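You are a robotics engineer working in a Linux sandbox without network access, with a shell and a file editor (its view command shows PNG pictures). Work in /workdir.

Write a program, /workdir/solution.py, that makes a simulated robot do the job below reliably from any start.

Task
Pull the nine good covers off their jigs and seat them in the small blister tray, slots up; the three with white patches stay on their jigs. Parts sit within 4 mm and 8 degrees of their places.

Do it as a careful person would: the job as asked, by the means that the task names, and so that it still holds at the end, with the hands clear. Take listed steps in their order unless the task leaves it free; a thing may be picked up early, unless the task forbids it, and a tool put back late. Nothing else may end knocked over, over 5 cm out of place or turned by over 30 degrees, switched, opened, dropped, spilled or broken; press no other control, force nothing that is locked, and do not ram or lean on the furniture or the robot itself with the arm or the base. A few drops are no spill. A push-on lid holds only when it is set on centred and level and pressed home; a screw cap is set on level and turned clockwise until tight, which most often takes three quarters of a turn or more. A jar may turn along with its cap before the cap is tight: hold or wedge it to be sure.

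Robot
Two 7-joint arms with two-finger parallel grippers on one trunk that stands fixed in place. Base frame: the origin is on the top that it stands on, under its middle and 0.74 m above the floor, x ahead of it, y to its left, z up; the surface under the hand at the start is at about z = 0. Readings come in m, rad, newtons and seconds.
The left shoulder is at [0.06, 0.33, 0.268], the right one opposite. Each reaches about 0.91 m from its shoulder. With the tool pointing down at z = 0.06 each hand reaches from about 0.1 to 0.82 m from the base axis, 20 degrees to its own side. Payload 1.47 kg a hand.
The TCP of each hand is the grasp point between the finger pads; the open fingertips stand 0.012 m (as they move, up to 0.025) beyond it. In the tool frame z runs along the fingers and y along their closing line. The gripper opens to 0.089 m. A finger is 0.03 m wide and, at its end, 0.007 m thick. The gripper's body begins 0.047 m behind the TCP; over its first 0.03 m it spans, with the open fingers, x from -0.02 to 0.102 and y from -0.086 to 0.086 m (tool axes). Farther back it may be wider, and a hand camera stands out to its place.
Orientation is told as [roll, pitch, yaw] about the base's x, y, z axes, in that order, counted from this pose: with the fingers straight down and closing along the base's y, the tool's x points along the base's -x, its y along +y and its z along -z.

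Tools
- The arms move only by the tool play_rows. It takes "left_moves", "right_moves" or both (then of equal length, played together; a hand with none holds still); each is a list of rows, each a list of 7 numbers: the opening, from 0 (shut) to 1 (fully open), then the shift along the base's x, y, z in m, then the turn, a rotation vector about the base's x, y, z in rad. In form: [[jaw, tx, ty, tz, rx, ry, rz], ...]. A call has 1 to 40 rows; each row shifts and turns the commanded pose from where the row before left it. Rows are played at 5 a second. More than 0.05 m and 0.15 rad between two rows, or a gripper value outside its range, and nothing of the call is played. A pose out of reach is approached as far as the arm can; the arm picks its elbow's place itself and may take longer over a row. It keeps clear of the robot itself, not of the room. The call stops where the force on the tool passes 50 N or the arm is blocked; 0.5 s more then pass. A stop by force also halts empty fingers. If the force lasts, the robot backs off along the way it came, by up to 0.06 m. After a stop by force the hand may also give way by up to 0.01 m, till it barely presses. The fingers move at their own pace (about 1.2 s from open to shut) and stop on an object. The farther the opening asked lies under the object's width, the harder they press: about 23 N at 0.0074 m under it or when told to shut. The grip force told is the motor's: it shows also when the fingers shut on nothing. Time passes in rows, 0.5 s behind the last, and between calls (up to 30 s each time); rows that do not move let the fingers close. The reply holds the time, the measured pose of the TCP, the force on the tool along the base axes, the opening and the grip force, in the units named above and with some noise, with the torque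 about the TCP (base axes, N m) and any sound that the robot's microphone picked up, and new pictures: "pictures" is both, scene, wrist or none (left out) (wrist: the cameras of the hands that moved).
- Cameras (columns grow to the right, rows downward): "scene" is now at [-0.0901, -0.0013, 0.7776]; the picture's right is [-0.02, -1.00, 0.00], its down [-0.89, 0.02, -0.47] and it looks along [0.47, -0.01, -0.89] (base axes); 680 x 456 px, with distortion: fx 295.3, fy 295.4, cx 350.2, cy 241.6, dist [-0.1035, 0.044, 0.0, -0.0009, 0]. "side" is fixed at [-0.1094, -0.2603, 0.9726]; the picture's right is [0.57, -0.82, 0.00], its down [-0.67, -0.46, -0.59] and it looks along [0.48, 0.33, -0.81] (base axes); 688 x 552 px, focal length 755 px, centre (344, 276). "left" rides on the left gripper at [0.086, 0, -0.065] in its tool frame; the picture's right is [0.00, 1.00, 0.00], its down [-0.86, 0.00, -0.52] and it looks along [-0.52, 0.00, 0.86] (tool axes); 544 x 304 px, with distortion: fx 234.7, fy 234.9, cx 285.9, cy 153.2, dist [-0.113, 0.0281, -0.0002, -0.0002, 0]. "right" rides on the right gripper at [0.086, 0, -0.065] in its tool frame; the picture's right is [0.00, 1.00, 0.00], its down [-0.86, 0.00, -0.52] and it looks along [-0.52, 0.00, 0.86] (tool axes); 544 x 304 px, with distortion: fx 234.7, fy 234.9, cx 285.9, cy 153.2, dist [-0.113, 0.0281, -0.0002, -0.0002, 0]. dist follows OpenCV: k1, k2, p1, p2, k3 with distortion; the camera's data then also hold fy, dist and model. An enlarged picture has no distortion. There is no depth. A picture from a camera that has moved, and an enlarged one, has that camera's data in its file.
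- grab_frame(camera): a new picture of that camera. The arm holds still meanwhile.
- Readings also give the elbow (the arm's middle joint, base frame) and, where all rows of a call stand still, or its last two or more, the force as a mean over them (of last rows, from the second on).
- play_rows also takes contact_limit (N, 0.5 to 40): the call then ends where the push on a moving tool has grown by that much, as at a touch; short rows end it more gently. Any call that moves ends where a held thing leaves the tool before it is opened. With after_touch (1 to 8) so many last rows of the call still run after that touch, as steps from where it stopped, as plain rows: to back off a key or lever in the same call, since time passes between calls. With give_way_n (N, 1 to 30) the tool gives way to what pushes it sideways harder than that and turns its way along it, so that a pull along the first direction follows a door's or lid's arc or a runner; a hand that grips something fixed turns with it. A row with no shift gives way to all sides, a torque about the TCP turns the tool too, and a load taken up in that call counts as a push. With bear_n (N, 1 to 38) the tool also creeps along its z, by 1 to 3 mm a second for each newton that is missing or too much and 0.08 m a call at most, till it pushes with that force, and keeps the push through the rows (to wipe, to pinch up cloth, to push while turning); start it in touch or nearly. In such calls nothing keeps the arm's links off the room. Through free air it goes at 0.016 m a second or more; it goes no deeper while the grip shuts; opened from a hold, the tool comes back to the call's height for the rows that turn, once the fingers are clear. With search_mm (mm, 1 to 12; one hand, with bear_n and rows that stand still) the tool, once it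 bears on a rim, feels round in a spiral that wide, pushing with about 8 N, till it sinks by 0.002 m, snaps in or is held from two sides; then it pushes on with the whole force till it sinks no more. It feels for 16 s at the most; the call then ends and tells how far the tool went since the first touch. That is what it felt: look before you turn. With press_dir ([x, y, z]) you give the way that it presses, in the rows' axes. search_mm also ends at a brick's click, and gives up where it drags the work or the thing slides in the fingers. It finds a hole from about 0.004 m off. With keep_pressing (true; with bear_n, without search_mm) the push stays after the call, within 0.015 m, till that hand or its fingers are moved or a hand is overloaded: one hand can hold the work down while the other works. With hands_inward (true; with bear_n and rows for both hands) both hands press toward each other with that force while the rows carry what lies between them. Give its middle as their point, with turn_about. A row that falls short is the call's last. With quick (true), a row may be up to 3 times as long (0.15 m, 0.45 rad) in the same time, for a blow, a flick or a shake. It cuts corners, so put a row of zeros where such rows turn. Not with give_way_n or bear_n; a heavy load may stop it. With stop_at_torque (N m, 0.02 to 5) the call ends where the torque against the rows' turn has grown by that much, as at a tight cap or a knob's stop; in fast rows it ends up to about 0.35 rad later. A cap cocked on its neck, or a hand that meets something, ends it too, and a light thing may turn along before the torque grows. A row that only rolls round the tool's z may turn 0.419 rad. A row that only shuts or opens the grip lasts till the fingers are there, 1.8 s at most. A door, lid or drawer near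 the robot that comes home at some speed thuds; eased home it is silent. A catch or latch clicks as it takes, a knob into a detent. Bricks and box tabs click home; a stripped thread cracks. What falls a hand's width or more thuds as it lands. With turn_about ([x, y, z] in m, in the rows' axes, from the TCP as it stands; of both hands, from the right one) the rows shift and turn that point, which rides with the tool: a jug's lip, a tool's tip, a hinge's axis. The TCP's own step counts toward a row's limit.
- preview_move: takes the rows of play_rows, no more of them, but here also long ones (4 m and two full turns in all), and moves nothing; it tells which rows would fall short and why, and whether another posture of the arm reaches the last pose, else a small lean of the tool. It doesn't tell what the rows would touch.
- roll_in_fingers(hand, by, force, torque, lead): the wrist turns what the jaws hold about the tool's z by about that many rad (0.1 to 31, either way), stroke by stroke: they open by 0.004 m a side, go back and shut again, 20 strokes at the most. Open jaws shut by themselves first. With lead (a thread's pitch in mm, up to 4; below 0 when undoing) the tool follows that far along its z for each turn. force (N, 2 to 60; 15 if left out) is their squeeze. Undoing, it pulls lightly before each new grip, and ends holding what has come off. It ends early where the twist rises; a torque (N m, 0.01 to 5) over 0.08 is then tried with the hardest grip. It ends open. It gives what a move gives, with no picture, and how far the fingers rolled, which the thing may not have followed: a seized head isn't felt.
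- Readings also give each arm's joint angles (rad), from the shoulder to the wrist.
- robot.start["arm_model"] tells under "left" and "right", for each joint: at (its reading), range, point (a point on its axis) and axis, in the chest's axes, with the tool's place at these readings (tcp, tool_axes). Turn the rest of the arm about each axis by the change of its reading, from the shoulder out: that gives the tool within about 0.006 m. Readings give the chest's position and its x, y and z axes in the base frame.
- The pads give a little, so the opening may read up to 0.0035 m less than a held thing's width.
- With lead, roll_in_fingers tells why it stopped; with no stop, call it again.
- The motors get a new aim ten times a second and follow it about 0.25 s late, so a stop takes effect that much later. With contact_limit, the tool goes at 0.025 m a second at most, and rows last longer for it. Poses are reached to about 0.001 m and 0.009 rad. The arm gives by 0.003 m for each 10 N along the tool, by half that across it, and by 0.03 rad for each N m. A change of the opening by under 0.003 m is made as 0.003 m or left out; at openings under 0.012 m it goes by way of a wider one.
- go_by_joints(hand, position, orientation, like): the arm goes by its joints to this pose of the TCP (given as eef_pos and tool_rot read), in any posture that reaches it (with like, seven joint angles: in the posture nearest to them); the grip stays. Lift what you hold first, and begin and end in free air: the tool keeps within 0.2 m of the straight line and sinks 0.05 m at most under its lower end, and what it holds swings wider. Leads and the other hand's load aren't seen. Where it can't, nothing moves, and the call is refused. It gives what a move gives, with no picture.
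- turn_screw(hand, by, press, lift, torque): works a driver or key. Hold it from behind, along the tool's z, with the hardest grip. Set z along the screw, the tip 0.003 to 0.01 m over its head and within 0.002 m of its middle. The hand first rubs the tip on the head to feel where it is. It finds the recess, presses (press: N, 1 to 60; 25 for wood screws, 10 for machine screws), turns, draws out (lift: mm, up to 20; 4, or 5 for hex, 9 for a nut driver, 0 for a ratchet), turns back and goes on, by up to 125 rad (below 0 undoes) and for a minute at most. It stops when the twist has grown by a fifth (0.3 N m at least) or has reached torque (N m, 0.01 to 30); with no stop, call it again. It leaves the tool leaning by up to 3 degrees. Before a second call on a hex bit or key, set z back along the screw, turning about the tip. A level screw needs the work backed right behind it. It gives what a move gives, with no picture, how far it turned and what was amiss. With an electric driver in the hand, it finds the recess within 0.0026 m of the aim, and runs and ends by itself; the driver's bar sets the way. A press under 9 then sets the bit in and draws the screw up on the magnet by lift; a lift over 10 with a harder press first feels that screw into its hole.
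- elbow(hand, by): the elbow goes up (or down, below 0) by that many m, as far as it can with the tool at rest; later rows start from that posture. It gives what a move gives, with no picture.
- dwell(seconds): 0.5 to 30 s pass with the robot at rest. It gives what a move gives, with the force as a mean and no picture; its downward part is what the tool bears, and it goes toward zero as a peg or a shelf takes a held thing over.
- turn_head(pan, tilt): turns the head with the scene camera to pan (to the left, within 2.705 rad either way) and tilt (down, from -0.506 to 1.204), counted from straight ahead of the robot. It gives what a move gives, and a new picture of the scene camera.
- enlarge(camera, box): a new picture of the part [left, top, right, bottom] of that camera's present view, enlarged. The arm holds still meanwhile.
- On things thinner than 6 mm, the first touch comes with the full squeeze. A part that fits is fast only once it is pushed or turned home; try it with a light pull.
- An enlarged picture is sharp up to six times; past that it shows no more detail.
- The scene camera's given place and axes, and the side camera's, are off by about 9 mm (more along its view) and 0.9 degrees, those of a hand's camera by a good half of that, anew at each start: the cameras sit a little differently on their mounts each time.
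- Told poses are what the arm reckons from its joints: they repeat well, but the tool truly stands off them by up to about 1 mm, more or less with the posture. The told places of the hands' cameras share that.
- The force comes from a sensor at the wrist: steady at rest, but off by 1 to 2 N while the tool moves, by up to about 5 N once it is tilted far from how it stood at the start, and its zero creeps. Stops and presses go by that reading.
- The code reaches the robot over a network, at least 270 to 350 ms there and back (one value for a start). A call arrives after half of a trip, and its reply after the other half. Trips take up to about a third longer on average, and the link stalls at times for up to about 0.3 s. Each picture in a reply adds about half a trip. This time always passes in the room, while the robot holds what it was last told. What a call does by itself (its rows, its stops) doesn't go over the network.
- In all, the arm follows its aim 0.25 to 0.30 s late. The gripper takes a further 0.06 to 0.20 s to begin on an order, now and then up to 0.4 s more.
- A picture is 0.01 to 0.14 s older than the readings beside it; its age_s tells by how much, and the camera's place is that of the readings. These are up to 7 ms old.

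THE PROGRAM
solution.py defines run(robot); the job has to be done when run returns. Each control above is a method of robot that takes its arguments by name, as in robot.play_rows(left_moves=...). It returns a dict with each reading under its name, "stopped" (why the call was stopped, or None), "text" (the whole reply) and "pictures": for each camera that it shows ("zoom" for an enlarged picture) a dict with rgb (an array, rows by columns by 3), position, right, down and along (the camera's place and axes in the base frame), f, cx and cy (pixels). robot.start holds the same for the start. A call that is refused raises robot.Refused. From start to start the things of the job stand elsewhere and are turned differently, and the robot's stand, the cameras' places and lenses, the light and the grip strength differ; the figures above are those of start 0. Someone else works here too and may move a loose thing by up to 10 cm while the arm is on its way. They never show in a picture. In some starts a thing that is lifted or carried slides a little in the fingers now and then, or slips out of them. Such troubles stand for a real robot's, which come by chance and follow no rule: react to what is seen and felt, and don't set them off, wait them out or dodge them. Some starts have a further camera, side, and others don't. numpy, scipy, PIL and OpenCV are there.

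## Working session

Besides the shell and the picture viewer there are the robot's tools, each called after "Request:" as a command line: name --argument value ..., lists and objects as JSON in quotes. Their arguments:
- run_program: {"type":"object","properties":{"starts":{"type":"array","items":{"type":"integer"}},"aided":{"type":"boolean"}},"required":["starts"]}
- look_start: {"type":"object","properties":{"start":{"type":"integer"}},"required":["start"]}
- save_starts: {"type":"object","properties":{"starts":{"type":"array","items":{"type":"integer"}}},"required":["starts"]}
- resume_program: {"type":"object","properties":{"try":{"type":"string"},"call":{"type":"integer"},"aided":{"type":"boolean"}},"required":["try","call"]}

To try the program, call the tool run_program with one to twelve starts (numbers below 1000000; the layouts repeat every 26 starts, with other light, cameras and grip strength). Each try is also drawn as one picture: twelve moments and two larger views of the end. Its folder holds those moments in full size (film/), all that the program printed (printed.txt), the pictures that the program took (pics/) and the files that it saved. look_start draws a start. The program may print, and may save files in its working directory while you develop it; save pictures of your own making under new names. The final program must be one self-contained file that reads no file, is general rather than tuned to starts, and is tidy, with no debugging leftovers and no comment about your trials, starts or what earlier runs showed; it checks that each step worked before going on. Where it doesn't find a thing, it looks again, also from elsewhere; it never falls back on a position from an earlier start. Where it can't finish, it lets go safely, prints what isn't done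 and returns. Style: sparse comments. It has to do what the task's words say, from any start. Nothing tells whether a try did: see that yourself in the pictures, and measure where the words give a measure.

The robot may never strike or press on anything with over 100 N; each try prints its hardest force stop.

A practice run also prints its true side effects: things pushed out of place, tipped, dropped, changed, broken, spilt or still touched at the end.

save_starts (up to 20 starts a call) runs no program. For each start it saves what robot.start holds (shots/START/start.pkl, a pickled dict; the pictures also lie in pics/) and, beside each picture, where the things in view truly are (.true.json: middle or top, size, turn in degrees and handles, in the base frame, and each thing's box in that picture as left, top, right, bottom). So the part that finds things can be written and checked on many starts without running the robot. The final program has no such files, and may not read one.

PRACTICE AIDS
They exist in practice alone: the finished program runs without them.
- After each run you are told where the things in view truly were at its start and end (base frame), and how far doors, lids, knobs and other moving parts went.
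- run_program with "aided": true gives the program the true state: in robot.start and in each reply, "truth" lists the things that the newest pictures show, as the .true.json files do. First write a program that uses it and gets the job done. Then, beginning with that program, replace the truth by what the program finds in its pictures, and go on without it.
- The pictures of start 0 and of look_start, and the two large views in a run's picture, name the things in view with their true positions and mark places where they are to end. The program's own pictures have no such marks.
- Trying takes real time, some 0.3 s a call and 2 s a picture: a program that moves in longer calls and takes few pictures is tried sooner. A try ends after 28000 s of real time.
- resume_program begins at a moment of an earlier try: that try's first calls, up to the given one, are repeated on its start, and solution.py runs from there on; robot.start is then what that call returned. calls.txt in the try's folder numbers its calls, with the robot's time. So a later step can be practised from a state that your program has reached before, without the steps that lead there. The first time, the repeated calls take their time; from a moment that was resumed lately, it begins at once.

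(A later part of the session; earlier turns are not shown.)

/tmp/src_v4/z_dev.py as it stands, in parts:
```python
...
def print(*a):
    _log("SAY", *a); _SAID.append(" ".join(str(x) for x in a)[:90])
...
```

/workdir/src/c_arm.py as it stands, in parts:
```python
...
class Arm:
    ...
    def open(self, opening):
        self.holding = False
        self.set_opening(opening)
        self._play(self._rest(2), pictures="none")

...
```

Request:
run_program --starts '[132,133,134,135,136,137,138,139,140,141,142,155]' --aided false

```text
start 132: the program ran to its end; ended at 327 s after 190 calls; force stops 0; side effects: none; picture: runs/024_start132/film.png
truly, at the start (base frame, m): small blister tray middle [0.265, -0.026, 0.008], turned 94.0 degrees; good cover middle [0.38, 0.27, 0.124], turned -76.0 degrees; good cover middle [0.38, 0.094, 0.124], turned -85.0 degrees; good cover middle [0.38, 0.006, 0.124], turned -59.0 degrees; good cover middle [0.38, -0.17, 0.124], turned -117.0 degrees; good cover middle [0.46, 0.27, 0.124], turned -108.0 degrees; good cover middle [0.46, 0.182, 0.124], turned -82.0 degrees; good cover middle [0.46, 0.094, 0.124], turned -64.0 degrees; good cover middle [0.46, -0.082, 0.124], turned -120.0 degrees; good cover middle [0.46, -0.17, 0.124], turned -73.0 degrees; trial jig middle [0.38, -0.17, 0.086], turned -117.0 degrees; trial jig middle [0.46, -0.17, 0.086], turned -73.0 degrees; patchy cover middle [0.38, -0.082, 0.124], turned -99.0 degrees; trial jig middle [0.38, -0.082, 0.086], turned -99.0 degrees; trial jig middle [0.46, -0.082, 0.086], turned -120.0 degrees; patchy cover middle [0.38, 0.182, 0.124], turned -112.0 degrees
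truly, at the end (base frame, m): small blister tray middle [0.266, -0.029, 0.008], turned 94.0 degrees; good cover middle [0.225, -0.032, 0.02], turned -86.0 degrees; good cover middle [0.314, -0.107, 0.02], turned -86.0 degrees; good cover middle [0.267, -0.029, 0.02], turned -86.0 degrees; good cover middle [0.309, -0.026, 0.02], turned -86.0 degrees; good cover middle [0.218, 0.047, 0.02], turned -86.0 degrees; good cover middle [0.23, -0.114, 0.02], turned -86.0 degrees; good cover middle [0.272, -0.111, 0.02], turned -86.0 degrees; good cover middle [0.302, 0.054, 0.02], turned -85.0 degrees; good cover middle [0.261, 0.05, 0.02], turned -85.0 degrees; patchy cover middle [0.46, 0.006, 0.124], turned -96.0 degrees; trial jig middle [0.46, 0.094, 0.086], turned -64.0 degrees; trial jig middle [0.38, 0.094, 0.086], turned -85.0 degrees; trial jig middle [0.38, 0.006, 0.086], turned -59.0 degrees; trial jig middle [0.46, 0.006, 0.086], turned -96.0 degrees; patchy cover middle [0.38, 0.182, 0.124], turned -112.0 degrees
Done: all 9 good covers are seated in the tray

start 133: the program ran to its end; ended at 339 s after 189 calls; force stops 0; side effects: none; picture: runs/024_start133/film.png
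truly, at the start (base frame, m): small blister tray middle [0.23, 0.117, 0.008], turned 61.0 degrees; good cover middle [0.38, 0.27, 0.124], turned -76.0 degrees; good cover middle [0.38, 0.094, 0.124], turned -85.0 degrees; good cover middle [0.38, 0.006, 0.124], turned -59.0 degrees; good cover middle [0.38, -0.17, 0.124], turned -117.0 degrees; good cover middle [0.46, 0.27, 0.124], turned -108.0 degrees; good cover middle [0.46, 0.182, 0.124], turned -82.0 degrees; good cover middle [0.46, 0.094, 0.124], turned -64.0 degrees; good cover middle [0.46, -0.082, 0.124], turned -120.0 degrees; good cover middle [0.46, -0.17, 0.124], turned -73.0 degrees; patchy cover middle [0.38, 0.182, 0.124], turned -112.0 degrees; trial jig middle [0.46, -0.17, 0.086], turned -73.0 degrees; trial jig middle [0.38, 0.182, 0.086], turned -112.0 degrees; trial jig middle [0.46, 0.182, 0.086], turned -82.0 degrees; trial jig middle [0.38, -0.17, 0.086], turned -117.0 degrees; patchy cover middle [0.38, -0.082, 0.124], turned -99.0 degrees
truly, at the end (base frame, m): small blister tray middle [0.228, 0.114, 0.008], turned 61.0 degrees; good cover middle [0.305, 0.163, 0.02], turned -120.0 degrees; good cover middle [0.228, 0.115, 0.02], turned -119.0 degrees; good cover middle [0.225, 0.023, 0.02], turned -120.0 degrees; good cover middle [0.269, 0.183, 0.02], turned -119.0 degrees; good cover middle [0.191, 0.134, 0.02], turned -119.0 degrees; good cover middle [0.189, 0.043, 0.02], turned -119.0 degrees; good cover middle [0.265, 0.092, 0.02], turned -120.0 degrees; good cover middle [0.153, 0.064, 0.02], turned -119.0 degrees; good cover middle [0.231, 0.204, 0.02], turned -119.0 degrees; patchy cover middle [0.46, 0.006, 0.124], turned -96.0 degrees; trial jig middle [0.38,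 0.094, 0.086], turned -85.0 degrees; trial jig middle [0.46, 0.094, 0.086], turned -64.0 degrees; trial jig middle [0.38, 0.006, 0.086], turned -59.0 degrees; trial jig middle [0.46, 0.006, 0.086], turned -96.0 degrees; patchy cover middle [0.38, 0.182, 0.124], turned -112.0 degrees
Done: all 9 good covers are seated in the tray

start 134: the program ran to its end; ended at 280 s after 161 calls; force stops 0; side effects: none; picture: runs/024_start134/film.png
truly, at the start (base frame, m): small blister tray middle [0.23, -0.115, 0.008], turned -93.0 degrees; good cover middle [0.38, 0.27, 0.124], turned -76.0 degrees; good cover middle [0.38, 0.094, 0.124], turned -85.0 degrees; good cover middle [0.38, 0.006, 0.124], turned -59.0 degrees; good cover middle [0.38, -0.17, 0.124], turned -117.0 degrees; good cover middle [0.46, 0.27, 0.124], turned -108.0 degrees; good cover middle [0.46, 0.182, 0.124], turned -82.0 degrees; good cover middle [0.46, 0.094, 0.124], turned -64.0 degrees; good cover middle [0.46, -0.082, 0.124], turned -120.0 degrees; good cover middle [0.46, -0.17, 0.124], turned -73.0 degrees; trial jig middle [0.38, -0.17, 0.086], turned -117.0 degrees; trial jig middle [0.46, -0.17, 0.086], turned -73.0 degrees; patchy cover middle [0.38, -0.082, 0.124], turned -99.0 degrees; trial jig middle [0.38, -0.082, 0.086], turned -99.0 degrees; trial jig middle [0.46, -0.082, 0.086], turned -120.0 degrees; patchy cover middle [0.38, 0.182, 0.124], turned -112.0 degrees
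truly, at the end (base frame, m): small blister tray middle [0.23, -0.116, 0.008], turned -93.0 degrees; good cover middle [0.188, -0.115, 0.02], turned -93.0 degrees; good cover middle [0.231, -0.116, 0.02], turned -93.0 degrees; good cover middle [0.273, -0.119, 0.02], turned -93.0 degrees; good cover middle [0.269, -0.199, 0.02], turned -93.0 degrees; good cover middle [0.193, -0.034, 0.02], turned -93.0 degrees; good cover middle [0.183, -0.195, 0.02], turned -93.0 degrees; good cover middle [0.236, -0.036, 0.02], turned -93.0 degrees; good cover middle [0.277, -0.038, 0.02], turned -93.0 degrees; good cover middle [0.226, -0.198, 0.02], turned -93.0 degrees; patchy cover middle [0.46, 0.006, 0.124], turned -96.0 degrees; trial jig middle [0.38, 0.094, 0.086], turned -85.0 degrees; trial jig middle [0.46, 0.094, 0.086], turned -64.0 degrees; trial jig middle [0.38, 0.006, 0.086], turned -59.0 degrees; trial jig middle [0.46, 0.006, 0.086], turned -96.0 degrees; patchy cover middle [0.38, 0.182, 0.124], turned -112.0 degrees
Done: all 9 good covers are seated in the tray

start 135: the program ran to its end; ended at 284 s after 163 calls; force stops 0; side effects: none; picture: runs/024_start135/film.png
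truly, at the start (base frame, m): small blister tray middle [0.192, -0.047, 0.008], turned -124.0 degrees; good cover middle [0.38, 0.27, 0.124], turned -76.0 degrees; good cover middle [0.38, 0.094, 0.124], turned -85.0 degrees; good cover middle [0.38, 0.006, 0.124], turned -59.0 degrees; good cover middle [0.38, -0.17, 0.124], turned -117.0 degrees; good cover middle [0.46, 0.27, 0.124], turned -108.0 degrees; good cover middle [0.46, 0.182, 0.124], turned -82.0 degrees; good cover middle [0.46, 0.094, 0.124], turned -64.0 degrees; good cover middle [0.46, -0.082, 0.124], turned -120.0 degrees; good cover middle [0.46, -0.17, 0.124], turned -73.0 degrees; patchy cover middle [0.38, 0.182, 0.124], turned -112.0 degrees; trial jig middle [0.38, -0.17, 0.086], turned -117.0 degrees; trial jig middle [0.46, -0.17, 0.086], turned -73.0 degrees; trial jig middle [0.38, 0.094, 0.086], turned -85.0 degrees; trial jig middle [0.38, 0.182, 0.086], turned -112.0 degrees; trial jig middle [0.46, 0.094, 0.086], turned -64.0 degrees
truly, at the end (base frame, m): small blister tray middle [0.192, -0.048, 0.008], turned -123.0 degrees; good cover middle [0.156, -0.026, 0.02], turned -123.0 degrees; good cover middle [0.273, -0.004, 0.02], turned -123.0 degrees; good cover middle [0.182, -0.14, 0.02], turned -123.0 degrees; good cover middle [0.227, -0.073, 0.02], turned -124.0 degrees; good cover middle [0.202, 0.042, 0.02], turned -123.0 degrees; good cover middle [0.111, -0.094, 0.02], turned -124.0 degrees; good cover middle [0.237, 0.018, 0.02], turned -123.0 degrees; good cover middle [0.147, -0.117, 0.02], turned -124.0 degrees; good cover middle [0.192, -0.05, 0.02], turned -124.0 degrees; patchy cover middle [0.46, 0.006, 0.124], turned -96.0 degrees; trial jig middle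 [0.38, 0.094, 0.086], turned -85.0 degrees; trial jig middle [0.38, 0.006, 0.086], turned -59.0 degrees; trial jig middle [0.46, 0.094, 0.086], turned -64.0 degrees; trial jig middle [0.46, 0.006, 0.086], turned -96.0 degrees; patchy cover middle [0.38, 0.182, 0.124], turned -112.0 degrees
Done: all 9 good covers are seated in the tray

start 136: the program ran to its end; ended at 370 s after 220 calls; force stops 0; side effects: none; picture: runs/024_start136/film.png
truly, at the start (base frame, m): small blister tray middle [0.192, -0.12, 0.008], turned -108.0 degrees; good cover middle [0.33, 0.07, 0.124], turned -76.0 degrees; good cover middle [0.33, -0.106, 0.124], turned -85.0 degrees; good cover middle [0.33, -0.194, 0.124], turned -59.0 degrees; good cover middle [0.33, -0.37, 0.124], turned -117.0 degrees; good cover middle [0.41, 0.07, 0.124], turned -108.0 degrees; good cover middle [0.41, -0.018, 0.124], turned -82.0 degrees; good cover middle [0.41, -0.106, 0.124], turned -64.0 degrees; good cover middle [0.41, -0.282, 0.124], turned -120.0 degrees; good cover middle [0.41, -0.37, 0.124], turned -73.0 degrees; patchy cover middle [0.33, -0.018, 0.124], turned -112.0 degrees; trial jig middle [0.41, -0.106, 0.086], turned -64.0 degrees; trial jig middle [0.33, -0.106, 0.086], turned -85.0 degrees; trial jig middle [0.41, -0.018, 0.086], turned -82.0 degrees; trial jig middle [0.33, -0.018, 0.086], turned -112.0 degrees; patchy cover middle [0.41, -0.194, 0.124], turned -96.0 degrees
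truly, at the end (base frame, m): small blister tray middle [0.194, -0.118, 0.008], turned -108.0 degrees; good cover middle [0.21, -0.207, 0.02], turned -108.0 degrees; good cover middle [0.195, -0.119, 0.02], turned -108.0 degrees; good cover middle [0.235, -0.13, 0.02], turned -108.0 degrees; good cover middle [0.155, -0.104, 0.02], turned -108.0 degrees; good cover middle [0.219, -0.04, 0.02], turned -107.0 degrees; good cover middle [0.258, -0.052, 0.02], turned -107.0 degrees; good cover middle [0.17, -0.194, 0.02], turned -108.0 degrees; good cover middle [0.129, -0.182, 0.02], turned -108.0 degrees; good cover middle [0.178, -0.028, 0.02], turned -108.0 degrees; patchy cover middle [0.41, -0.194, 0.124], turned -96.0 degrees; trial jig middle [0.33, -0.194, 0.086], turned -59.0 degrees; trial jig middle [0.33, -0.106, 0.086], turned -85.0 degrees; trial jig middle [0.41, -0.194, 0.086], turned -96.0 degrees; trial jig middle [0.41, -0.106, 0.086], turned -64.0 degrees; patchy cover middle [0.33, -0.018, 0.124], turned -112.0 degrees
Done: all 9 good covers are seated in the tray

start 137: the program ran to its end; ended at 300 s after 175 calls; force stops 0; side effects: none; picture: runs/024_start137/film.png
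truly, at the start (base frame, m): small blister tray middle [0.216, 0.059, 0.008], turned -87.0 degrees; good cover middle [0.38, 0.27, 0.124], turned -76.0 degrees; good cover middle [0.38, 0.094, 0.124], turned -85.0 degrees; good cover middle [0.38, 0.006, 0.124], turned -59.0 degrees; good cover middle [0.38, -0.17, 0.124], turned -117.0 degrees; good cover middle [0.46, 0.27, 0.124], turned -108.0 degrees; good cover middle [0.46, 0.182, 0.124], turned -82.0 degrees; good cover middle [0.46, 0.094, 0.124], turned -64.0 degrees; good cover middle [0.46, -0.082, 0.124], turned -120.0 degrees; good cover middle [0.46, -0.17, 0.124], turned -73.0 degrees; trial jig middle [0.46, -0.17, 0.086], turned -73.0 degrees; trial jig middle [0.38, -0.17, 0.086], turned -117.0 degrees; patchy cover middle [0.38, -0.082, 0.124], turned -99.0 degrees; trial jig middle [0.46, -0.082, 0.086], turned -120.0 degrees; trial jig middle [0.38, -0.082, 0.086], turned -99.0 degrees; patchy cover middle [0.38, 0.182, 0.124], turned -112.0 degrees
truly, at the end (base frame, m): small blister tray middle [0.216, 0.046, 0.008], turned -87.0 degrees; good cover middle [0.212, 0.126, 0.02], turned -87.0 degrees; good cover middle [0.217, 0.045, 0.02], turned -87.0 degrees; good cover middle [0.264, -0.033, 0.02], turned -86.0 degrees; good cover middle [0.254, 0.129, 0.02], turned -87.0 degrees; good cover middle [0.169, 0.123, 0.02], turned -87.0 degrees; good cover middle [0.179, -0.038, 0.02], turned -87.0 degrees; good cover middle [0.258, 0.048, 0.02], turned -87.0 degrees; good cover middle [0.222, -0.035, 0.02], turned -87.0 degrees; good cover middle [0.175, 0.043, 0.02], turned -87.0 degrees; patchy cover middle [0.46, 0.006, 0.124], turned -96.0 degrees; trial jig middle [0.38, 0.094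, 0.086], turned -85.0 degrees; trial jig middle [0.38, 0.006, 0.086], turned -59.0 degrees; trial jig middle [0.46, 0.094, 0.086], turned -64.0 degrees; trial jig middle [0.46, 0.006, 0.086], turned -96.0 degrees; patchy cover middle [0.38, 0.182, 0.124], turned -112.0 degrees
Done: all 9 good covers are seated in the tray

start 138: the program ran to its end; ended at 310 s after 180 calls; force stops 0; side effects: none; picture: runs/024_start138/film.png
truly, at the start (base frame, m): small blister tray middle [0.19, 0.006, 0.008], turned -102.0 degrees; good cover middle [0.33, 0.22, 0.124], turned -76.0 degrees; good cover middle [0.33, 0.044, 0.124], turned -85.0 degrees; good cover middle [0.33, -0.044, 0.124], turned -59.0 degrees; good cover middle [0.33, -0.22, 0.124], turned -117.0 degrees; good cover middle [0.41, 0.22, 0.124], turned -108.0 degrees; good cover middle [0.41, 0.132, 0.124], turned -82.0 degrees; good cover middle [0.41, 0.044, 0.124], turned -64.0 degrees; good cover middle [0.41, -0.132, 0.124], turned -120.0 degrees; good cover middle [0.41, -0.22, 0.124], turned -73.0 degrees; patchy cover middle [0.33, 0.132, 0.124], turned -112.0 degrees; trial jig middle [0.41, 0.132, 0.086], turned -82.0 degrees; trial jig middle [0.33, 0.132, 0.086], turned -112.0 degrees; trial jig middle [0.41, 0.044, 0.086], turned -64.0 degrees; trial jig middle [0.33, 0.044, 0.086], turned -85.0 degrees; trial jig middle [0.33, -0.22, 0.086], turned -117.0 degrees
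truly, at the end (base frame, m): small blister tray middle [0.172, 0.005, 0.008], turned -102.0 degrees; good cover middle [0.23, 0.075, 0.02], turned -102.0 degrees; good cover middle [0.172, 0.004, 0.02], turned -103.0 degrees; good cover middle [0.197, -0.083, 0.02], turned -102.0 degrees; good cover middle [0.115, -0.067, 0.02], turned -102.0 degrees; good cover middle [0.131, 0.014, 0.02], turned -102.0 degrees; good cover middle [0.156, -0.074, 0.02], turned -102.0 degrees; good cover middle [0.212, -0.003, 0.02], turned -102.0 degrees; good cover middle [0.189, 0.085, 0.02], turned -102.0 degrees; good cover middle [0.147, 0.092, 0.02], turned -102.0 degrees; patchy cover middle [0.41, -0.044, 0.124], turned -96.0 degrees; trial jig middle [0.33, -0.044, 0.086], turned -59.0 degrees; trial jig middle [0.33, 0.044, 0.086], turned -85.0 degrees; trial jig middle [0.41, -0.044, 0.086], turned -96.0 degrees; trial jig middle [0.41, 0.044, 0.086], turned -64.0 degrees; patchy cover middle [0.33, 0.132, 0.124], turned -112.0 degrees
Done: all 9 good covers are seated in the tray

start 139: the program ran to its end; ended at 453 s after 236 calls; force stops 0; side effects: none; picture: runs/024_start139/film.png
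truly, at the start (base frame, m): small blister tray middle [0.24, 0.023, 0.008], turned -87.0 degrees; good cover middle [0.38, 0.27, 0.124], turned -76.0 degrees; good cover middle [0.38, 0.094, 0.124], turned -85.0 degrees; good cover middle [0.38, 0.006, 0.124], turned -59.0 degrees; good cover middle [0.38, -0.17, 0.124], turned -117.0 degrees; good cover middle [0.46, 0.27, 0.124], turned -108.0 degrees; good cover middle [0.46, 0.182, 0.124], turned -82.0 degrees; good cover middle [0.46, 0.094, 0.124], turned -64.0 degrees; good cover middle [0.46, -0.082, 0.124], turned -120.0 degrees; good cover middle [0.46, -0.17, 0.124], turned -73.0 degrees; patchy cover middle [0.38, 0.182, 0.124], turned -112.0 degrees; trial jig middle [0.38, 0.182, 0.086], turned -112.0 degrees; trial jig middle [0.46, 0.182, 0.086], turned -82.0 degrees; trial jig middle [0.38, -0.17, 0.086], turned -117.0 degrees; trial jig middle [0.38, 0.27, 0.086], turned -76.0 degrees; trial jig middle [0.46, 0.27, 0.086], turned -108.0 degrees
truly, at the end (base frame, m): small blister tray middle [0.219, 0.022, 0.008], turned -87.0 degrees; good cover middle [0.181, -0.062, 0.02], turned -87.0 degrees; good cover middle [0.257, 0.104, 0.02], turned -87.0 degrees; good cover middle [0.22, 0.022, 0.02], turned -87.0 degrees; good cover middle [0.267, -0.057, 0.02], turned -87.0 degrees; good cover middle [0.174, 0.1, 0.02], turned -87.0 degrees; good cover middle [0.216, 0.102, 0.02], turned -87.0 degrees; good cover middle [0.261, 0.023, 0.02], turned -87.0 degrees; good cover middle [0.224, -0.06, 0.02], turned -87.0 degrees; good cover middle [0.178, 0.018, 0.02], turned -87.0 degrees; patchy cover middle [0.46, 0.006, 0.124], turned -96.0 degrees; trial jig middle [0.38, 0.006, 0.086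], turned -59.0 degrees; trial jig middle [0.38, 0.094, 0.086], turned -85.0 degrees; trial jig middle [0.46, 0.006, 0.086], turned -96.0 degrees; trial jig middle [0.46, 0.094, 0.086], turned -64.0 degrees; patchy cover middle [0.38, -0.082, 0.124], turned -99.0 degrees
a cover slipped from the fingers
Done: all 9 good covers are seated in the tray

start 140: the program ran to its end; ended at 349 s after 204 calls; force stops 0; side effects: none; picture: runs/024_start140/film.png
truly, at the start (base frame, m): small blister tray middle [0.224, 0.107, 0.008], turned 122.0 degrees; good cover middle [0.38, 0.27, 0.124], turned -76.0 degrees; good cover middle [0.38, 0.094, 0.124], turned -85.0 degrees; good cover middle [0.38, 0.006, 0.124], turned -59.0 degrees; good cover middle [0.38, -0.17, 0.124], turned -117.0 degrees; good cover middle [0.46, 0.27, 0.124], turned -108.0 degrees; good cover middle [0.46, 0.182, 0.124], turned -82.0 degrees; good cover middle [0.46, 0.094, 0.124], turned -64.0 degrees; good cover middle [0.46, -0.082, 0.124], turned -120.0 degrees; good cover middle [0.46, -0.17, 0.124], turned -73.0 degrees; patchy cover middle [0.38, -0.082, 0.124], turned -99.0 degrees; patchy cover middle [0.38, 0.182, 0.124], turned -112.0 degrees; trial jig middle [0.38, -0.082, 0.086], turned -99.0 degrees; trial jig middle [0.38, 0.27, 0.086], turned -76.0 degrees; trial jig middle [0.38, -0.17, 0.086], turned -117.0 degrees; trial jig middle [0.38, 0.182, 0.086], turned -112.0 degrees
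truly, at the end (base frame, m): small blister tray middle [0.227, 0.104, 0.008], turned 123.0 degrees; good cover middle [0.183, 0.171, 0.02], turned -57.0 degrees; good cover middle [0.227, 0.106, 0.02], turned -58.0 degrees; good cover middle [0.307, 0.059, 0.02], turned -57.0 degrees; good cover middle [0.218, 0.194, 0.02], turned -57.0 degrees; good cover middle [0.147, 0.149, 0.02], turned -57.0 degrees; good cover middle [0.236, 0.013, 0.02], turned -57.0 degrees; good cover middle [0.262, 0.127, 0.02], turned -57.0 degrees; good cover middle [0.271, 0.036, 0.02], turned -57.0 degrees; good cover middle [0.192, 0.081, 0.02], turned -57.0 degrees; patchy cover middle [0.46, 0.006, 0.124], turned -96.0 degrees; trial jig middle [0.38, 0.006, 0.086], turned -59.0 degrees; trial jig middle [0.38, 0.094, 0.086], turned -85.0 degrees; trial jig middle [0.46, 0.006, 0.086], turned -96.0 degrees; trial jig middle [0.46, 0.094, 0.086], turned -64.0 degrees; patchy cover middle [0.38, 0.182, 0.124], turned -112.0 degrees
Done: all 9 good covers are seated in the tray

start 141: the program ran to its end; ended at 382 s after 213 calls; force stops 0; side effects: none; picture: runs/024_start141/film.png
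truly, at the start (base frame, m): small blister tray middle [0.196, -0.072, 0.008], turned -81.0 degrees; good cover middle [0.33, 0.12, 0.124], turned -76.0 degrees; good cover middle [0.33, -0.056, 0.124], turned -85.0 degrees; good cover middle [0.33, -0.144, 0.124], turned -59.0 degrees; good cover middle [0.33, -0.32, 0.124], turned -117.0 degrees; good cover middle [0.41, 0.12, 0.124], turned -108.0 degrees; good cover middle [0.41, 0.032, 0.124], turned -82.0 degrees; good cover middle [0.41, -0.056, 0.124], turned -64.0 degrees; good cover middle [0.41, -0.232, 0.124], turned -120.0 degrees; good cover middle [0.41, -0.32, 0.124], turned -73.0 degrees; trial jig middle [0.33, -0.32, 0.086], turned -117.0 degrees; trial jig middle [0.41, -0.32, 0.086], turned -73.0 degrees; patchy cover middle [0.33, 0.032, 0.124], turned -112.0 degrees; trial jig middle [0.41, -0.056, 0.086], turned -64.0 degrees; trial jig middle [0.41, 0.032, 0.086], turned -82.0 degrees; trial jig middle [0.33, -0.056, 0.086], turned -85.0 degrees
truly, at the end (base frame, m): small blister tray middle [0.2, -0.07, 0.008], turned -81.0 degrees; good cover middle [0.242, -0.064, 0.02], turned -81.0 degrees; good cover middle [0.201, -0.071, 0.02], turned -81.0 degrees; good cover middle [0.254, -0.143, 0.02], turned -81.0 degrees; good cover middle [0.158, -0.076, 0.02], turned -81.0 degrees; good cover middle [0.188, 0.011, 0.02], turned -81.0 degrees; good cover middle [0.212, -0.15, 0.02], turned -81.0 degrees; good cover middle [0.23, 0.016, 0.02], turned -81.0 degrees; good cover middle [0.17, -0.156, 0.02], turned -81.0 degrees; good cover middle [0.146, 0.003, 0.02], turned -81.0 degrees; patchy cover middle [0.41, -0.144, 0.124], turned -96.0 degrees; trial jig middle [0.33, -0.056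, 0.086], turned -85.0 degrees; trial jig middle [0.33, -0.144, 0.086], turned -59.0 degrees; trial jig middle [0.41, -0.056, 0.086], turned -64.0 degrees; trial jig middle [0.41, -0.144, 0.086], turned -96.0 degrees; patchy cover middle [0.33, 0.032, 0.124], turned -112.0 degrees
Done: all 9 good covers are seated in the tray

start 142: the program ran to its end; ended at 329 s after 200 calls; force stops 0; side effects: none; picture: runs/024_start142/film.png
truly, at the start (base frame, m): small blister tray middle [0.262, 0.073, 0.008], turned -92.0 degrees; good cover middle [0.38, 0.27, 0.124], turned -76.0 degrees; good cover middle [0.38, 0.094, 0.124], turned -85.0 degrees; good cover middle [0.38, 0.006, 0.124], turned -59.0 degrees; good cover middle [0.38, -0.17, 0.124], turned -117.0 degrees; good cover middle [0.46, 0.27, 0.124], turned -108.0 degrees; good cover middle [0.46, 0.182, 0.124], turned -82.0 degrees; good cover middle [0.46, 0.094, 0.124], turned -64.0 degrees; good cover middle [0.46, -0.082, 0.124], turned -120.0 degrees; good cover middle [0.46, -0.17, 0.124], turned -73.0 degrees; patchy cover middle [0.38, 0.182, 0.124], turned -112.0 degrees; patchy cover middle [0.38, -0.082, 0.124], turned -99.0 degrees; trial jig middle [0.46, 0.182, 0.086], turned -82.0 degrees; trial jig middle [0.38, 0.182, 0.086], turned -112.0 degrees; trial jig middle [0.38, -0.082, 0.086], turned -99.0 degrees; trial jig middle [0.46, 0.27, 0.086], turned -108.0 degrees
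truly, at the end (base frame, m): small blister tray middle [0.263, 0.069, 0.008], turned -93.0 degrees; good cover middle [0.217, -0.009, 0.02], turned -93.0 degrees; good cover middle [0.264, 0.07, 0.02], turned -93.0 degrees; good cover middle [0.301, -0.015, 0.02], turned -94.0 degrees; good cover middle [0.309, 0.147, 0.02], turned -93.0 degrees; good cover middle [0.225, 0.152, 0.02], turned -93.0 degrees; good cover middle [0.268, 0.149, 0.02], turned -93.0 degrees; good cover middle [0.306, 0.066, 0.02], turned -93.0 degrees; good cover middle [0.26, -0.012, 0.02], turned -93.0 degrees; good cover middle [0.221, 0.07, 0.02], turned -93.0 degrees; patchy cover middle [0.46, 0.006, 0.124], turned -96.0 degrees; trial jig middle [0.38, 0.006, 0.086], turned -59.0 degrees; trial jig middle [0.38, 0.094, 0.086], turned -85.0 degrees; trial jig middle [0.46, 0.006, 0.086], turned -96.0 degrees; trial jig middle [0.46, 0.094, 0.086], turned -64.0 degrees; patchy cover middle [0.38, -0.082, 0.124], turned -99.0 degrees
Done: all 9 good covers are seated in the tray

start 155: the program ran to its end; ended at 355 s after 202 calls; force stops 0; side effects: none; picture: runs/024_start155/film.png
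truly, at the start (base frame, m): small blister tray middle [0.192, 0.171, 0.008], turned -105.0 degrees; good cover middle [0.389, 0.134, 0.124], turned -121.0 degrees; good cover middle [0.264, 0.01, 0.124], turned -130.0 degrees; good cover middle [0.202, -0.052, 0.124], turned -104.0 degrees; good cover middle [0.078, -0.177, 0.124], turned -162.0 degrees; good cover middle [0.445, 0.078, 0.124], turned -153.0 degrees; good cover middle [0.383, 0.015, 0.124], turned -127.0 degrees; good cover middle [0.321, -0.047, 0.124], turned -109.0 degrees; good cover middle [0.197, -0.171, 0.124], turned -165.0 degrees; good cover middle [0.134, -0.233, 0.124], turned -118.0 degrees; patchy cover middle [0.327, 0.072, 0.124], turned -157.0 degrees; trial jig middle [0.389, 0.134, 0.086], turned -121.0 degrees; trial jig middle [0.327, 0.072, 0.086], turned -157.0 degrees; trial jig middle [0.445, 0.078, 0.086], turned -153.0 degrees; trial jig middle [0.383, 0.015, 0.086], turned -127.0 degrees; patchy cover middle [0.259, -0.109, 0.124], turned -141.0 degrees
truly, at the end (base frame, m): small blister tray middle [0.194, 0.171, 0.008], turned -105.0 degrees; good cover middle [0.215, 0.082, 0.02], turned -105.0 degrees; good cover middle [0.194, 0.171, 0.02], turned -103.0 degrees; good cover middle [0.236, 0.16, 0.02], turned -105.0 degrees; good cover middle [0.153, 0.182, 0.02], turned -105.0 degrees; good cover middle [0.215, 0.25, 0.02], turned -105.0 degrees; good cover middle [0.256, 0.238, 0.02], turned -105.0 degrees; good cover middle [0.175, 0.094, 0.02], turned -105.0 degrees; good cover middle [0.133, 0.104, 0.02], turned -105.0 degrees; good cover middle [0.174, 0.261, 0.02], turned -105.0 degrees; patchy cover middle [0.259, -0.109, 0.124], turned -141.0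 degrees; trial jig middle [0.264, 0.01, 0.086], turned -130.0 degrees; trial jig middle [0.202, -0.052, 0.086], turned -104.0 degrees; trial jig middle [0.321, -0.047, 0.086], turned -109.0 degrees; trial jig middle [0.259, -0.109, 0.086], turned -141.0 degrees; patchy cover middle [0.327, 0.072, 0.124], turned -157.0 degrees
Done: all 9 good covers are seated in the tray
```

```bash
cd /workdir && cat src/a_*.py src/b_*.py src/c_*.py src/d_*.py | cmp - solution.py && echo "solution.py == clean build"; grep -n "HARNESS\|log\.txt\|truth\|pickle\|imwrite\|np\.load\|np\.save\|[^._a-z]open(" solution.py; echo ---; grep -n "#" solution.py; echo ---; grep -n "print(" solution.py; echo ---; ls runs/024_start139 runs/024_start139/film; for d in runs/024_start*; do echo "$d: $(cat $d/printed.txt | tr '\n' '|')"; done; cat tools/ev.py | head -50
```

```text
solution.py == clean build
601:    def open(self, opening):
---
73:# ---------------------------------------------------------------- pictures
149:# ---------------------------------------------------------------- covers, by their slots
249:# ---------------------------------------------------------------- the tray, by its outline
325:# ---------------------------------------------------------------- covers, by their shape
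447:# ---------------------------------------------------------------- arms
622:# ---------------------------------------------------------------- room to work in
805:# ---------------------------------------------------------------- the job
819:    # -------- looking around
951:    # -------- getting about
1002:    # -------- sharing out the work
1038:    # -------- taking a cover
1085:    # -------- seating it
1204:    # -------- sliding the tray
1254:    # -------- loose covers
1384:    # -------- all of it
---
1413:                print(trouble)
1416:                print(trouble)
1439:            print(f"Not done: {missing} of the {GOOD} good covers are not in the tray, {on_jigs} of them still on jigs")
1441:            print(f"Done: all {GOOD} good covers are seated in the tray")
1450:            print("Stopped:", trouble)
---
runs/024_start139:
calls.txt
film
film.png
pics
printed.txt
solution.py

runs/024_start139/film:
00_0s.png
01_25s.png
02_49s.png
03_67s.png
04_91s.png
05_123s.png
06_159s.png
07_205s.png
08_255s.png
09_302s.png
10_375s.png
11_453s.png
runs/024_start132: Done: all 9 good covers are seated in the tray|
runs/024_start133: Done: all 9 good covers are seated in the tray|
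runs/024_start134: Done: all 9 good covers are seated in the tray|
runs/024_start135: Done: all 9 good covers are seated in the tray|
runs/024_start136: Done: all 9 good covers are seated in the tray|
runs/024_start137: Done: all 9 good covers are seated in the tray|
runs/024_start138: Done: all 9 good covers are seated in the tray|
runs/024_start139: a cover slipped from the fingers|Done: all 9 good covers are seated in the tray|
runs/024_start140: Done: all 9 good covers are seated in the tray|
runs/024_start141: Done: all 9 good covers are seated in the tray|
runs/024_start142: Done: all 9 good covers are seated in the tray|
runs/024_start155: Done: all 9 good covers are seated in the tray|
import sys,re,glob
for d in sys.argv[1:]:
    L=open(d+'/log.txt').read().split('\n')
    F=[max(abs(float(x)) for x in re.search(r'F \[([^\]]*)\]',l).group(1).split(',')) for l in L if ' F [' in l]
    n=lambda p:sum(bool(re.search(p,l)) for l in L)
    print(d.split('/')[-1],'t',L[-2][:7],'maxF',max(F),'miss',n('sits_in_pocket.*False'),'unconf',n('confirm_tray.*False'),'noheld',n('fit_held.*None'),'pickF',n(r'^\S*\s*\S+ pick.*False'),'pickN',n(r' pick.*None'),'notseated',n('is_seated.*False'),'slide',n('slide_tray.*True'),'prevfail',n('preview'),'raised',n('RAISED'),'thud',n('thud'),'|',' / '.join(l[8:70] for l in L if 'SAY' in l and 'Done: all' not in l)[:300])
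```

View /workdir/runs/024_start139/film.png

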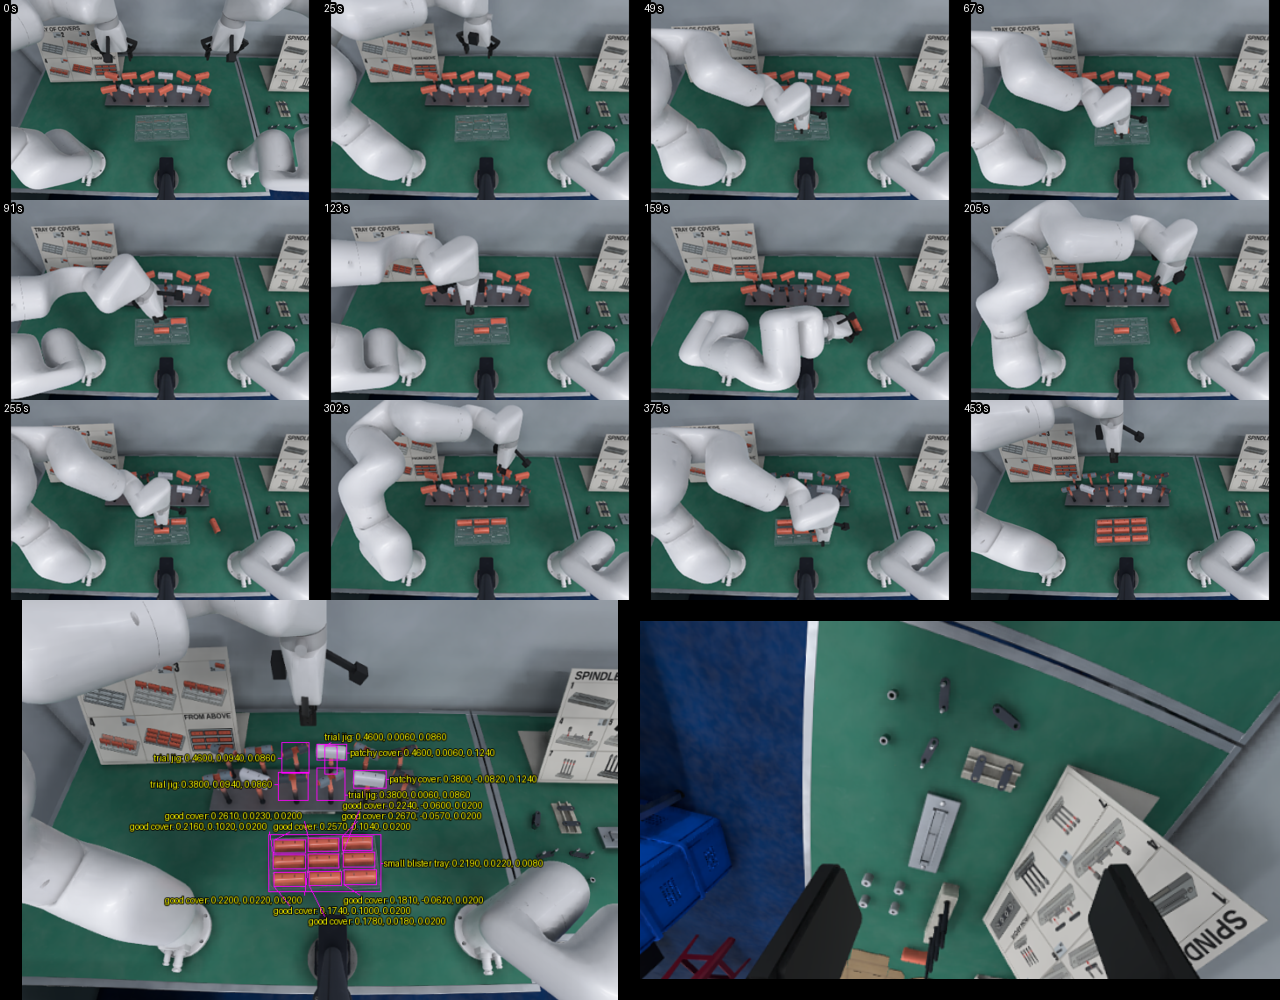

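```bash
cd /workdir && cat > /tmp/meas.py <<'EOF'
import numpy as np, glob
from PIL import Image, ImageDraw
E={
132:((.265,-.026),(.266,-.029,94),[(.225,-.032,-86),(.314,-.107,-86),(.267,-.029,-86),(.309,-.026,-86),(.218,.047,-86),(.23,-.114,-86),(.272,-.111,-86),(.302,.054,-85),(.261,.05,-85)]),
133:((.23,.117),(.228,.114,61),[(.305,.163,-120),(.228,.115,-119),(.225,.023,-120),(.269,.183,-119),(.191,.134,-119),(.189,.043,-119),(.265,.092,-120),(.153,.064,-119),(.231,.204,-119)]),
134:((.23,-.115),(.23,-.116,-93),[(.188,-.115,-93),(.231,-.116,-93),(.273,-.119,-93),(.269,-.199,-93),(.193,-.034,-93),(.183,-.195,-93),(.236,-.036,-93),(.277,-.038,-93),(.226,-.198,-93)]),
135:((.192,-.047),(.192,-.048,-123),[(.156,-.026,-123),(.273,-.004,-123),(.182,-.14,-123),(.227,-.073,-124),(.202,.042,-123),(.111,-.094,-124),(.237,.018,-123),(.147,-.117,-124),(.192,-.05,-124)]),
136:((.192,-.12),(.194,-.118,-108),[(.21,-.207,-108),(.195,-.119,-108),(.235,-.13,-108),(.155,-.104,-108),(.219,-.04,-107),(.258,-.052,-107),(.17,-.194,-108),(.129,-.182,-108),(.178,-.028,-108)]),
137:((.216,.059),(.216,.046,-87),[(.212,.126,-87),(.217,.045,-87),(.264,-.033,-86),(.254,.129,-87),(.169,.123,-87),(.179,-.038,-87),(.258,.048,-87),(.222,-.035,-87),(.175,.043,-87)]),
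138:((.19,.006),(.172,.005,-102),[(.23,.075,-102),(.172,.004,-103),(.197,-.083,-102),(.115,-.067,-102),(.131,.014,-102),(.156,-.074,-102),(.212,-.003,-102),(.189,.085,-102),(.147,.092,-102)]),
139:((.24,.023),(.219,.022,-87),[(.181,-.062,-87),(.257,.104,-87),(.22,.022,-87),(.267,-.057,-87),(.174,.1,-87),(.216,.102,-87),(.261,.023,-87),(.224,-.06,-87),(.178,.018,-87)]),
140:((.224,.107),(.227,.104,123),[(.183,.171,-57),(.227,.106,-58),(.307,.059,-57),(.218,.194,-57),(.147,.149,-57),(.236,.013,-57),(.262,.127,-57),(.271,.036,-57),(.192,.081,-57)]),
141:((.196,-.072),(.2,-.07,-81),[(.242,-.064,-81),(.201,-.071,-81),(.254,-.143,-81),(.158,-.076,-81),(.188,.011,-81),(.212,-.15,-81),(.23,.016,-81),(.17,-.156,-81),(.146,.003,-81)]),
142:((.262,.073),(.263,.069,-93),[(.217,-.009,-93),(.264,.07,-93),(.301,-.015,-94),(.309,.147,-93),(.225,.152,-93),(.268,.149,-93),(.306,.066,-93),(.26,-.012,-93),(.221,.07,-93)]),
155:((.192,.171),(.194,.171,-105),[(.215,.082,-105),(.194,.171,-103),(.236,.16,-105),(.153,.182,-105),(.215,.25,-105),(.256,.238,-105),(.175,.094,-105),(.133,.104,-105),(.174,.261,-105)]),
}
P=np.array([(0.081*i,0.0417*j) for j in(-1,0,1) for i in(-1,0,1)])
for s,(t0,t,c) in E.items():
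    a=np.radians(t[2]);R=np.array([[np.cos(a),np.sin(a)],[-np.sin(a),np.cos(a)]]);p=P@R+t[:2];c=np.array(c)
    d=np.linalg.norm(c[:,None,:2]-p,axis=-1)
    print(s,'pockets',len(set(d.argmin(1))),'worst mm %.1f'%(1e3*d.min(1).max()),'worst deg',np.abs((c[:,2]-t[2]+90)%180-90).max(),'tray moved mm %.0f'%(1e3*np.hypot(t[0]-t0[0],t[1]-t0[1])))
W,H=480,400
sheet=Image.new('RGB',(4*W,3*H))
for i,s in enumerate(E):
    im=Image.open(sorted(glob.glob(f'runs/024_start{s}/film/*.png'))[-1]).convert('RGB');w,h=im.size
    im=im.crop((int(.22*w),int(.2*h),int(.82*w),int(.94*h))).resize((W,H),Image.LANCZOS)
    ImageDraw.Draw(im).text((5,5),str(s),fill=(255,255,0));sheet.paste(im,(i%4*W,i//4*H))
print(w,h);sheet.save('/tmp/ends_024.png')
EOF
python3 /tmp/meas.py; grep -n -i "thud\|left the tool" runs/024_start*/calls.txt | cut -c1-220 | head; sed -n 1,3p runs/024_start139/calls.txt | cut -c1-250
```

```text
132 pockets 9 worst mm 2.0 worst deg 1.0 tray moved mm 3
133 pockets 9 worst mm 2.5 worst deg 1.0 tray moved mm 4
134 pockets 9 worst mm 2.0 worst deg 0.0 tray moved mm 1
135 pockets 9 worst mm 2.3 worst deg 1.0 tray moved mm 1
136 pockets 9 worst mm 2.0 worst deg 1.0 tray moved mm 3
137 pockets 9 worst mm 2.1 worst deg 1.0 tray moved mm 13
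138 pockets 9 worst mm 1.6 worst deg 1.0 tray moved mm 18
139 pockets 9 worst mm 2.1 worst deg 0.0 tray moved mm 21
140 pockets 9 worst mm 2.0 worst deg 1.0 tray moved mm 4
141 pockets 9 worst mm 1.6 worst deg 0.0 tray moved mm 4
142 pockets 9 worst mm 1.6 worst deg 1.0 tray moved mm 4
155 pockets 9 worst mm 2.3 worst deg 2.0 tray moved mm 2
640 400
1 0.2 s enlarge
2 0.8 s enlarge
3 1.4 s enlarge
```

View /tmp/ends_024.png

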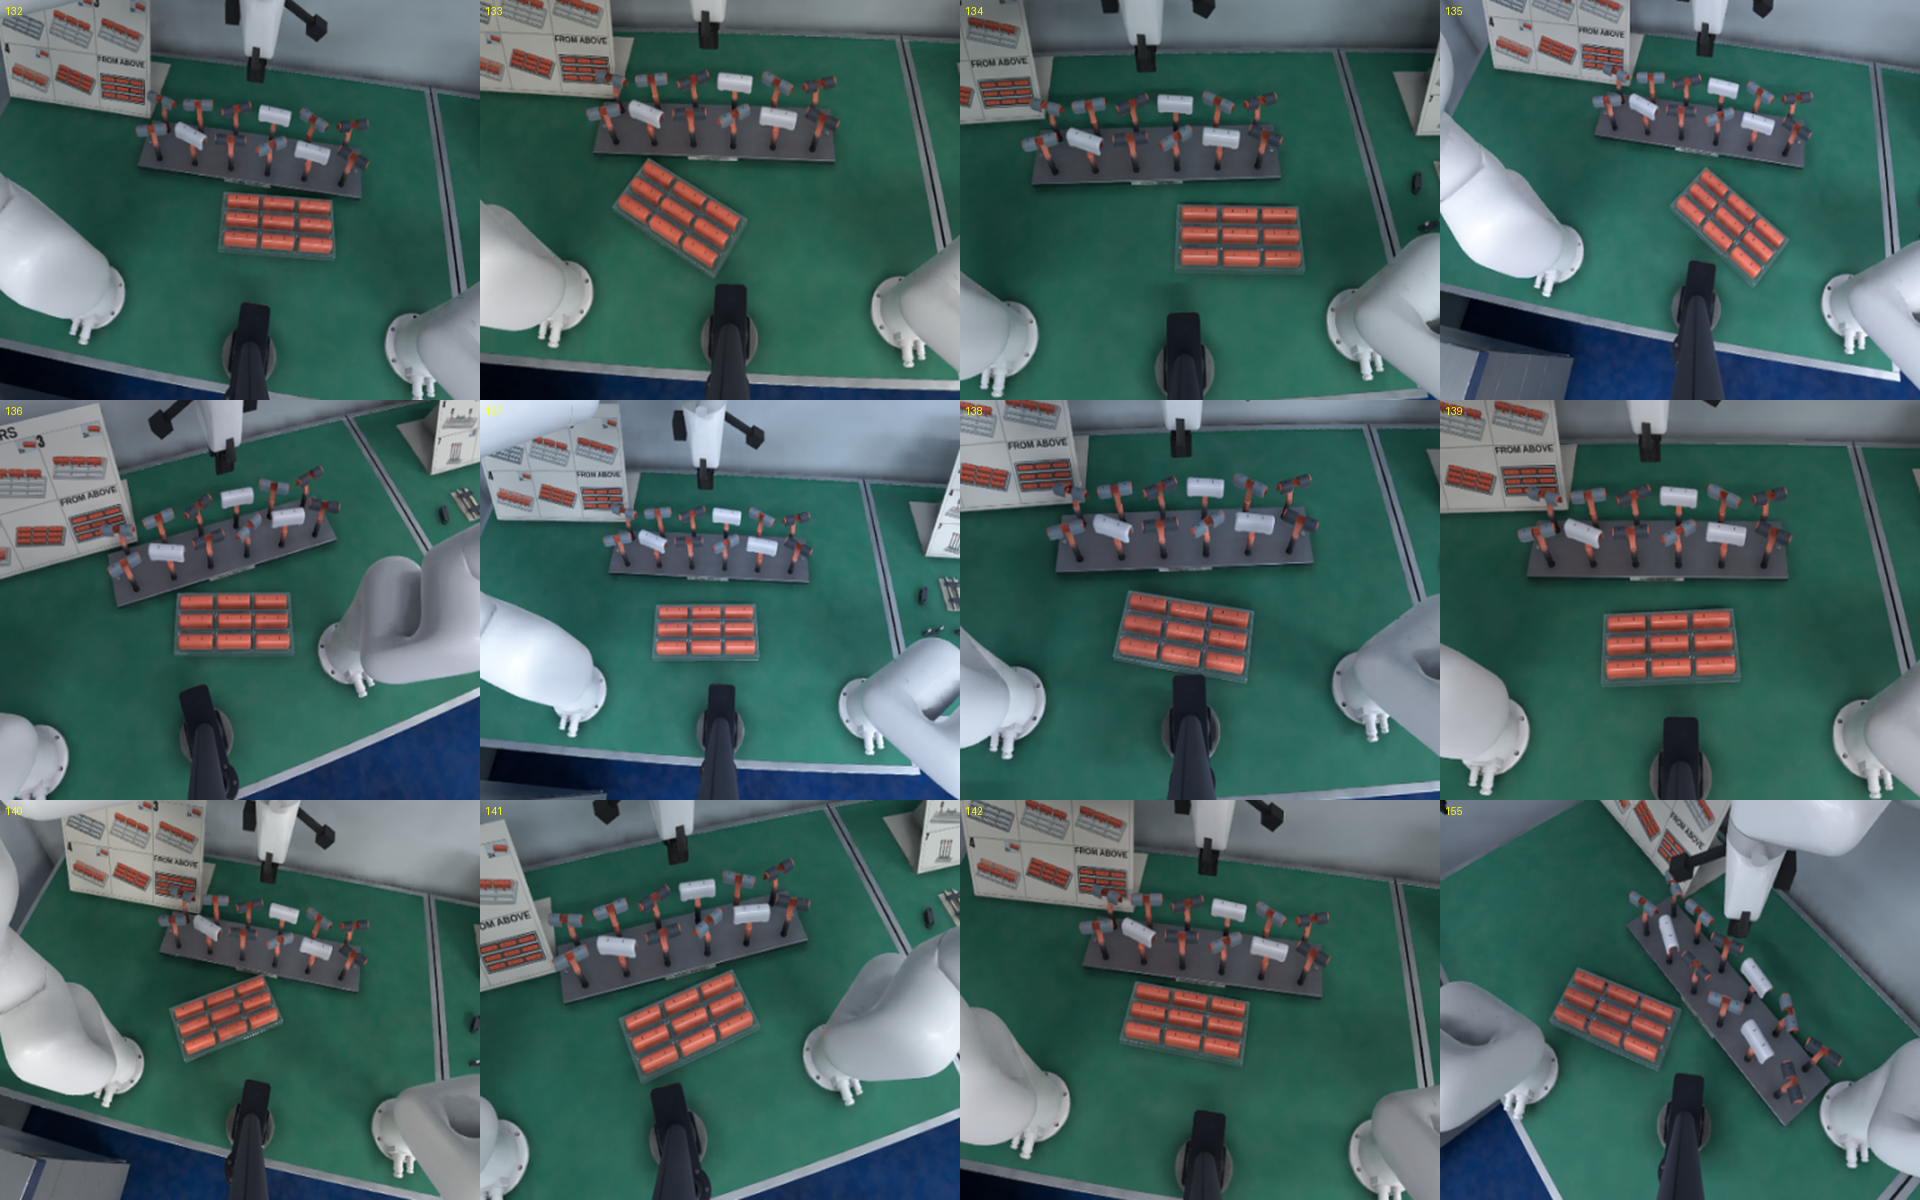

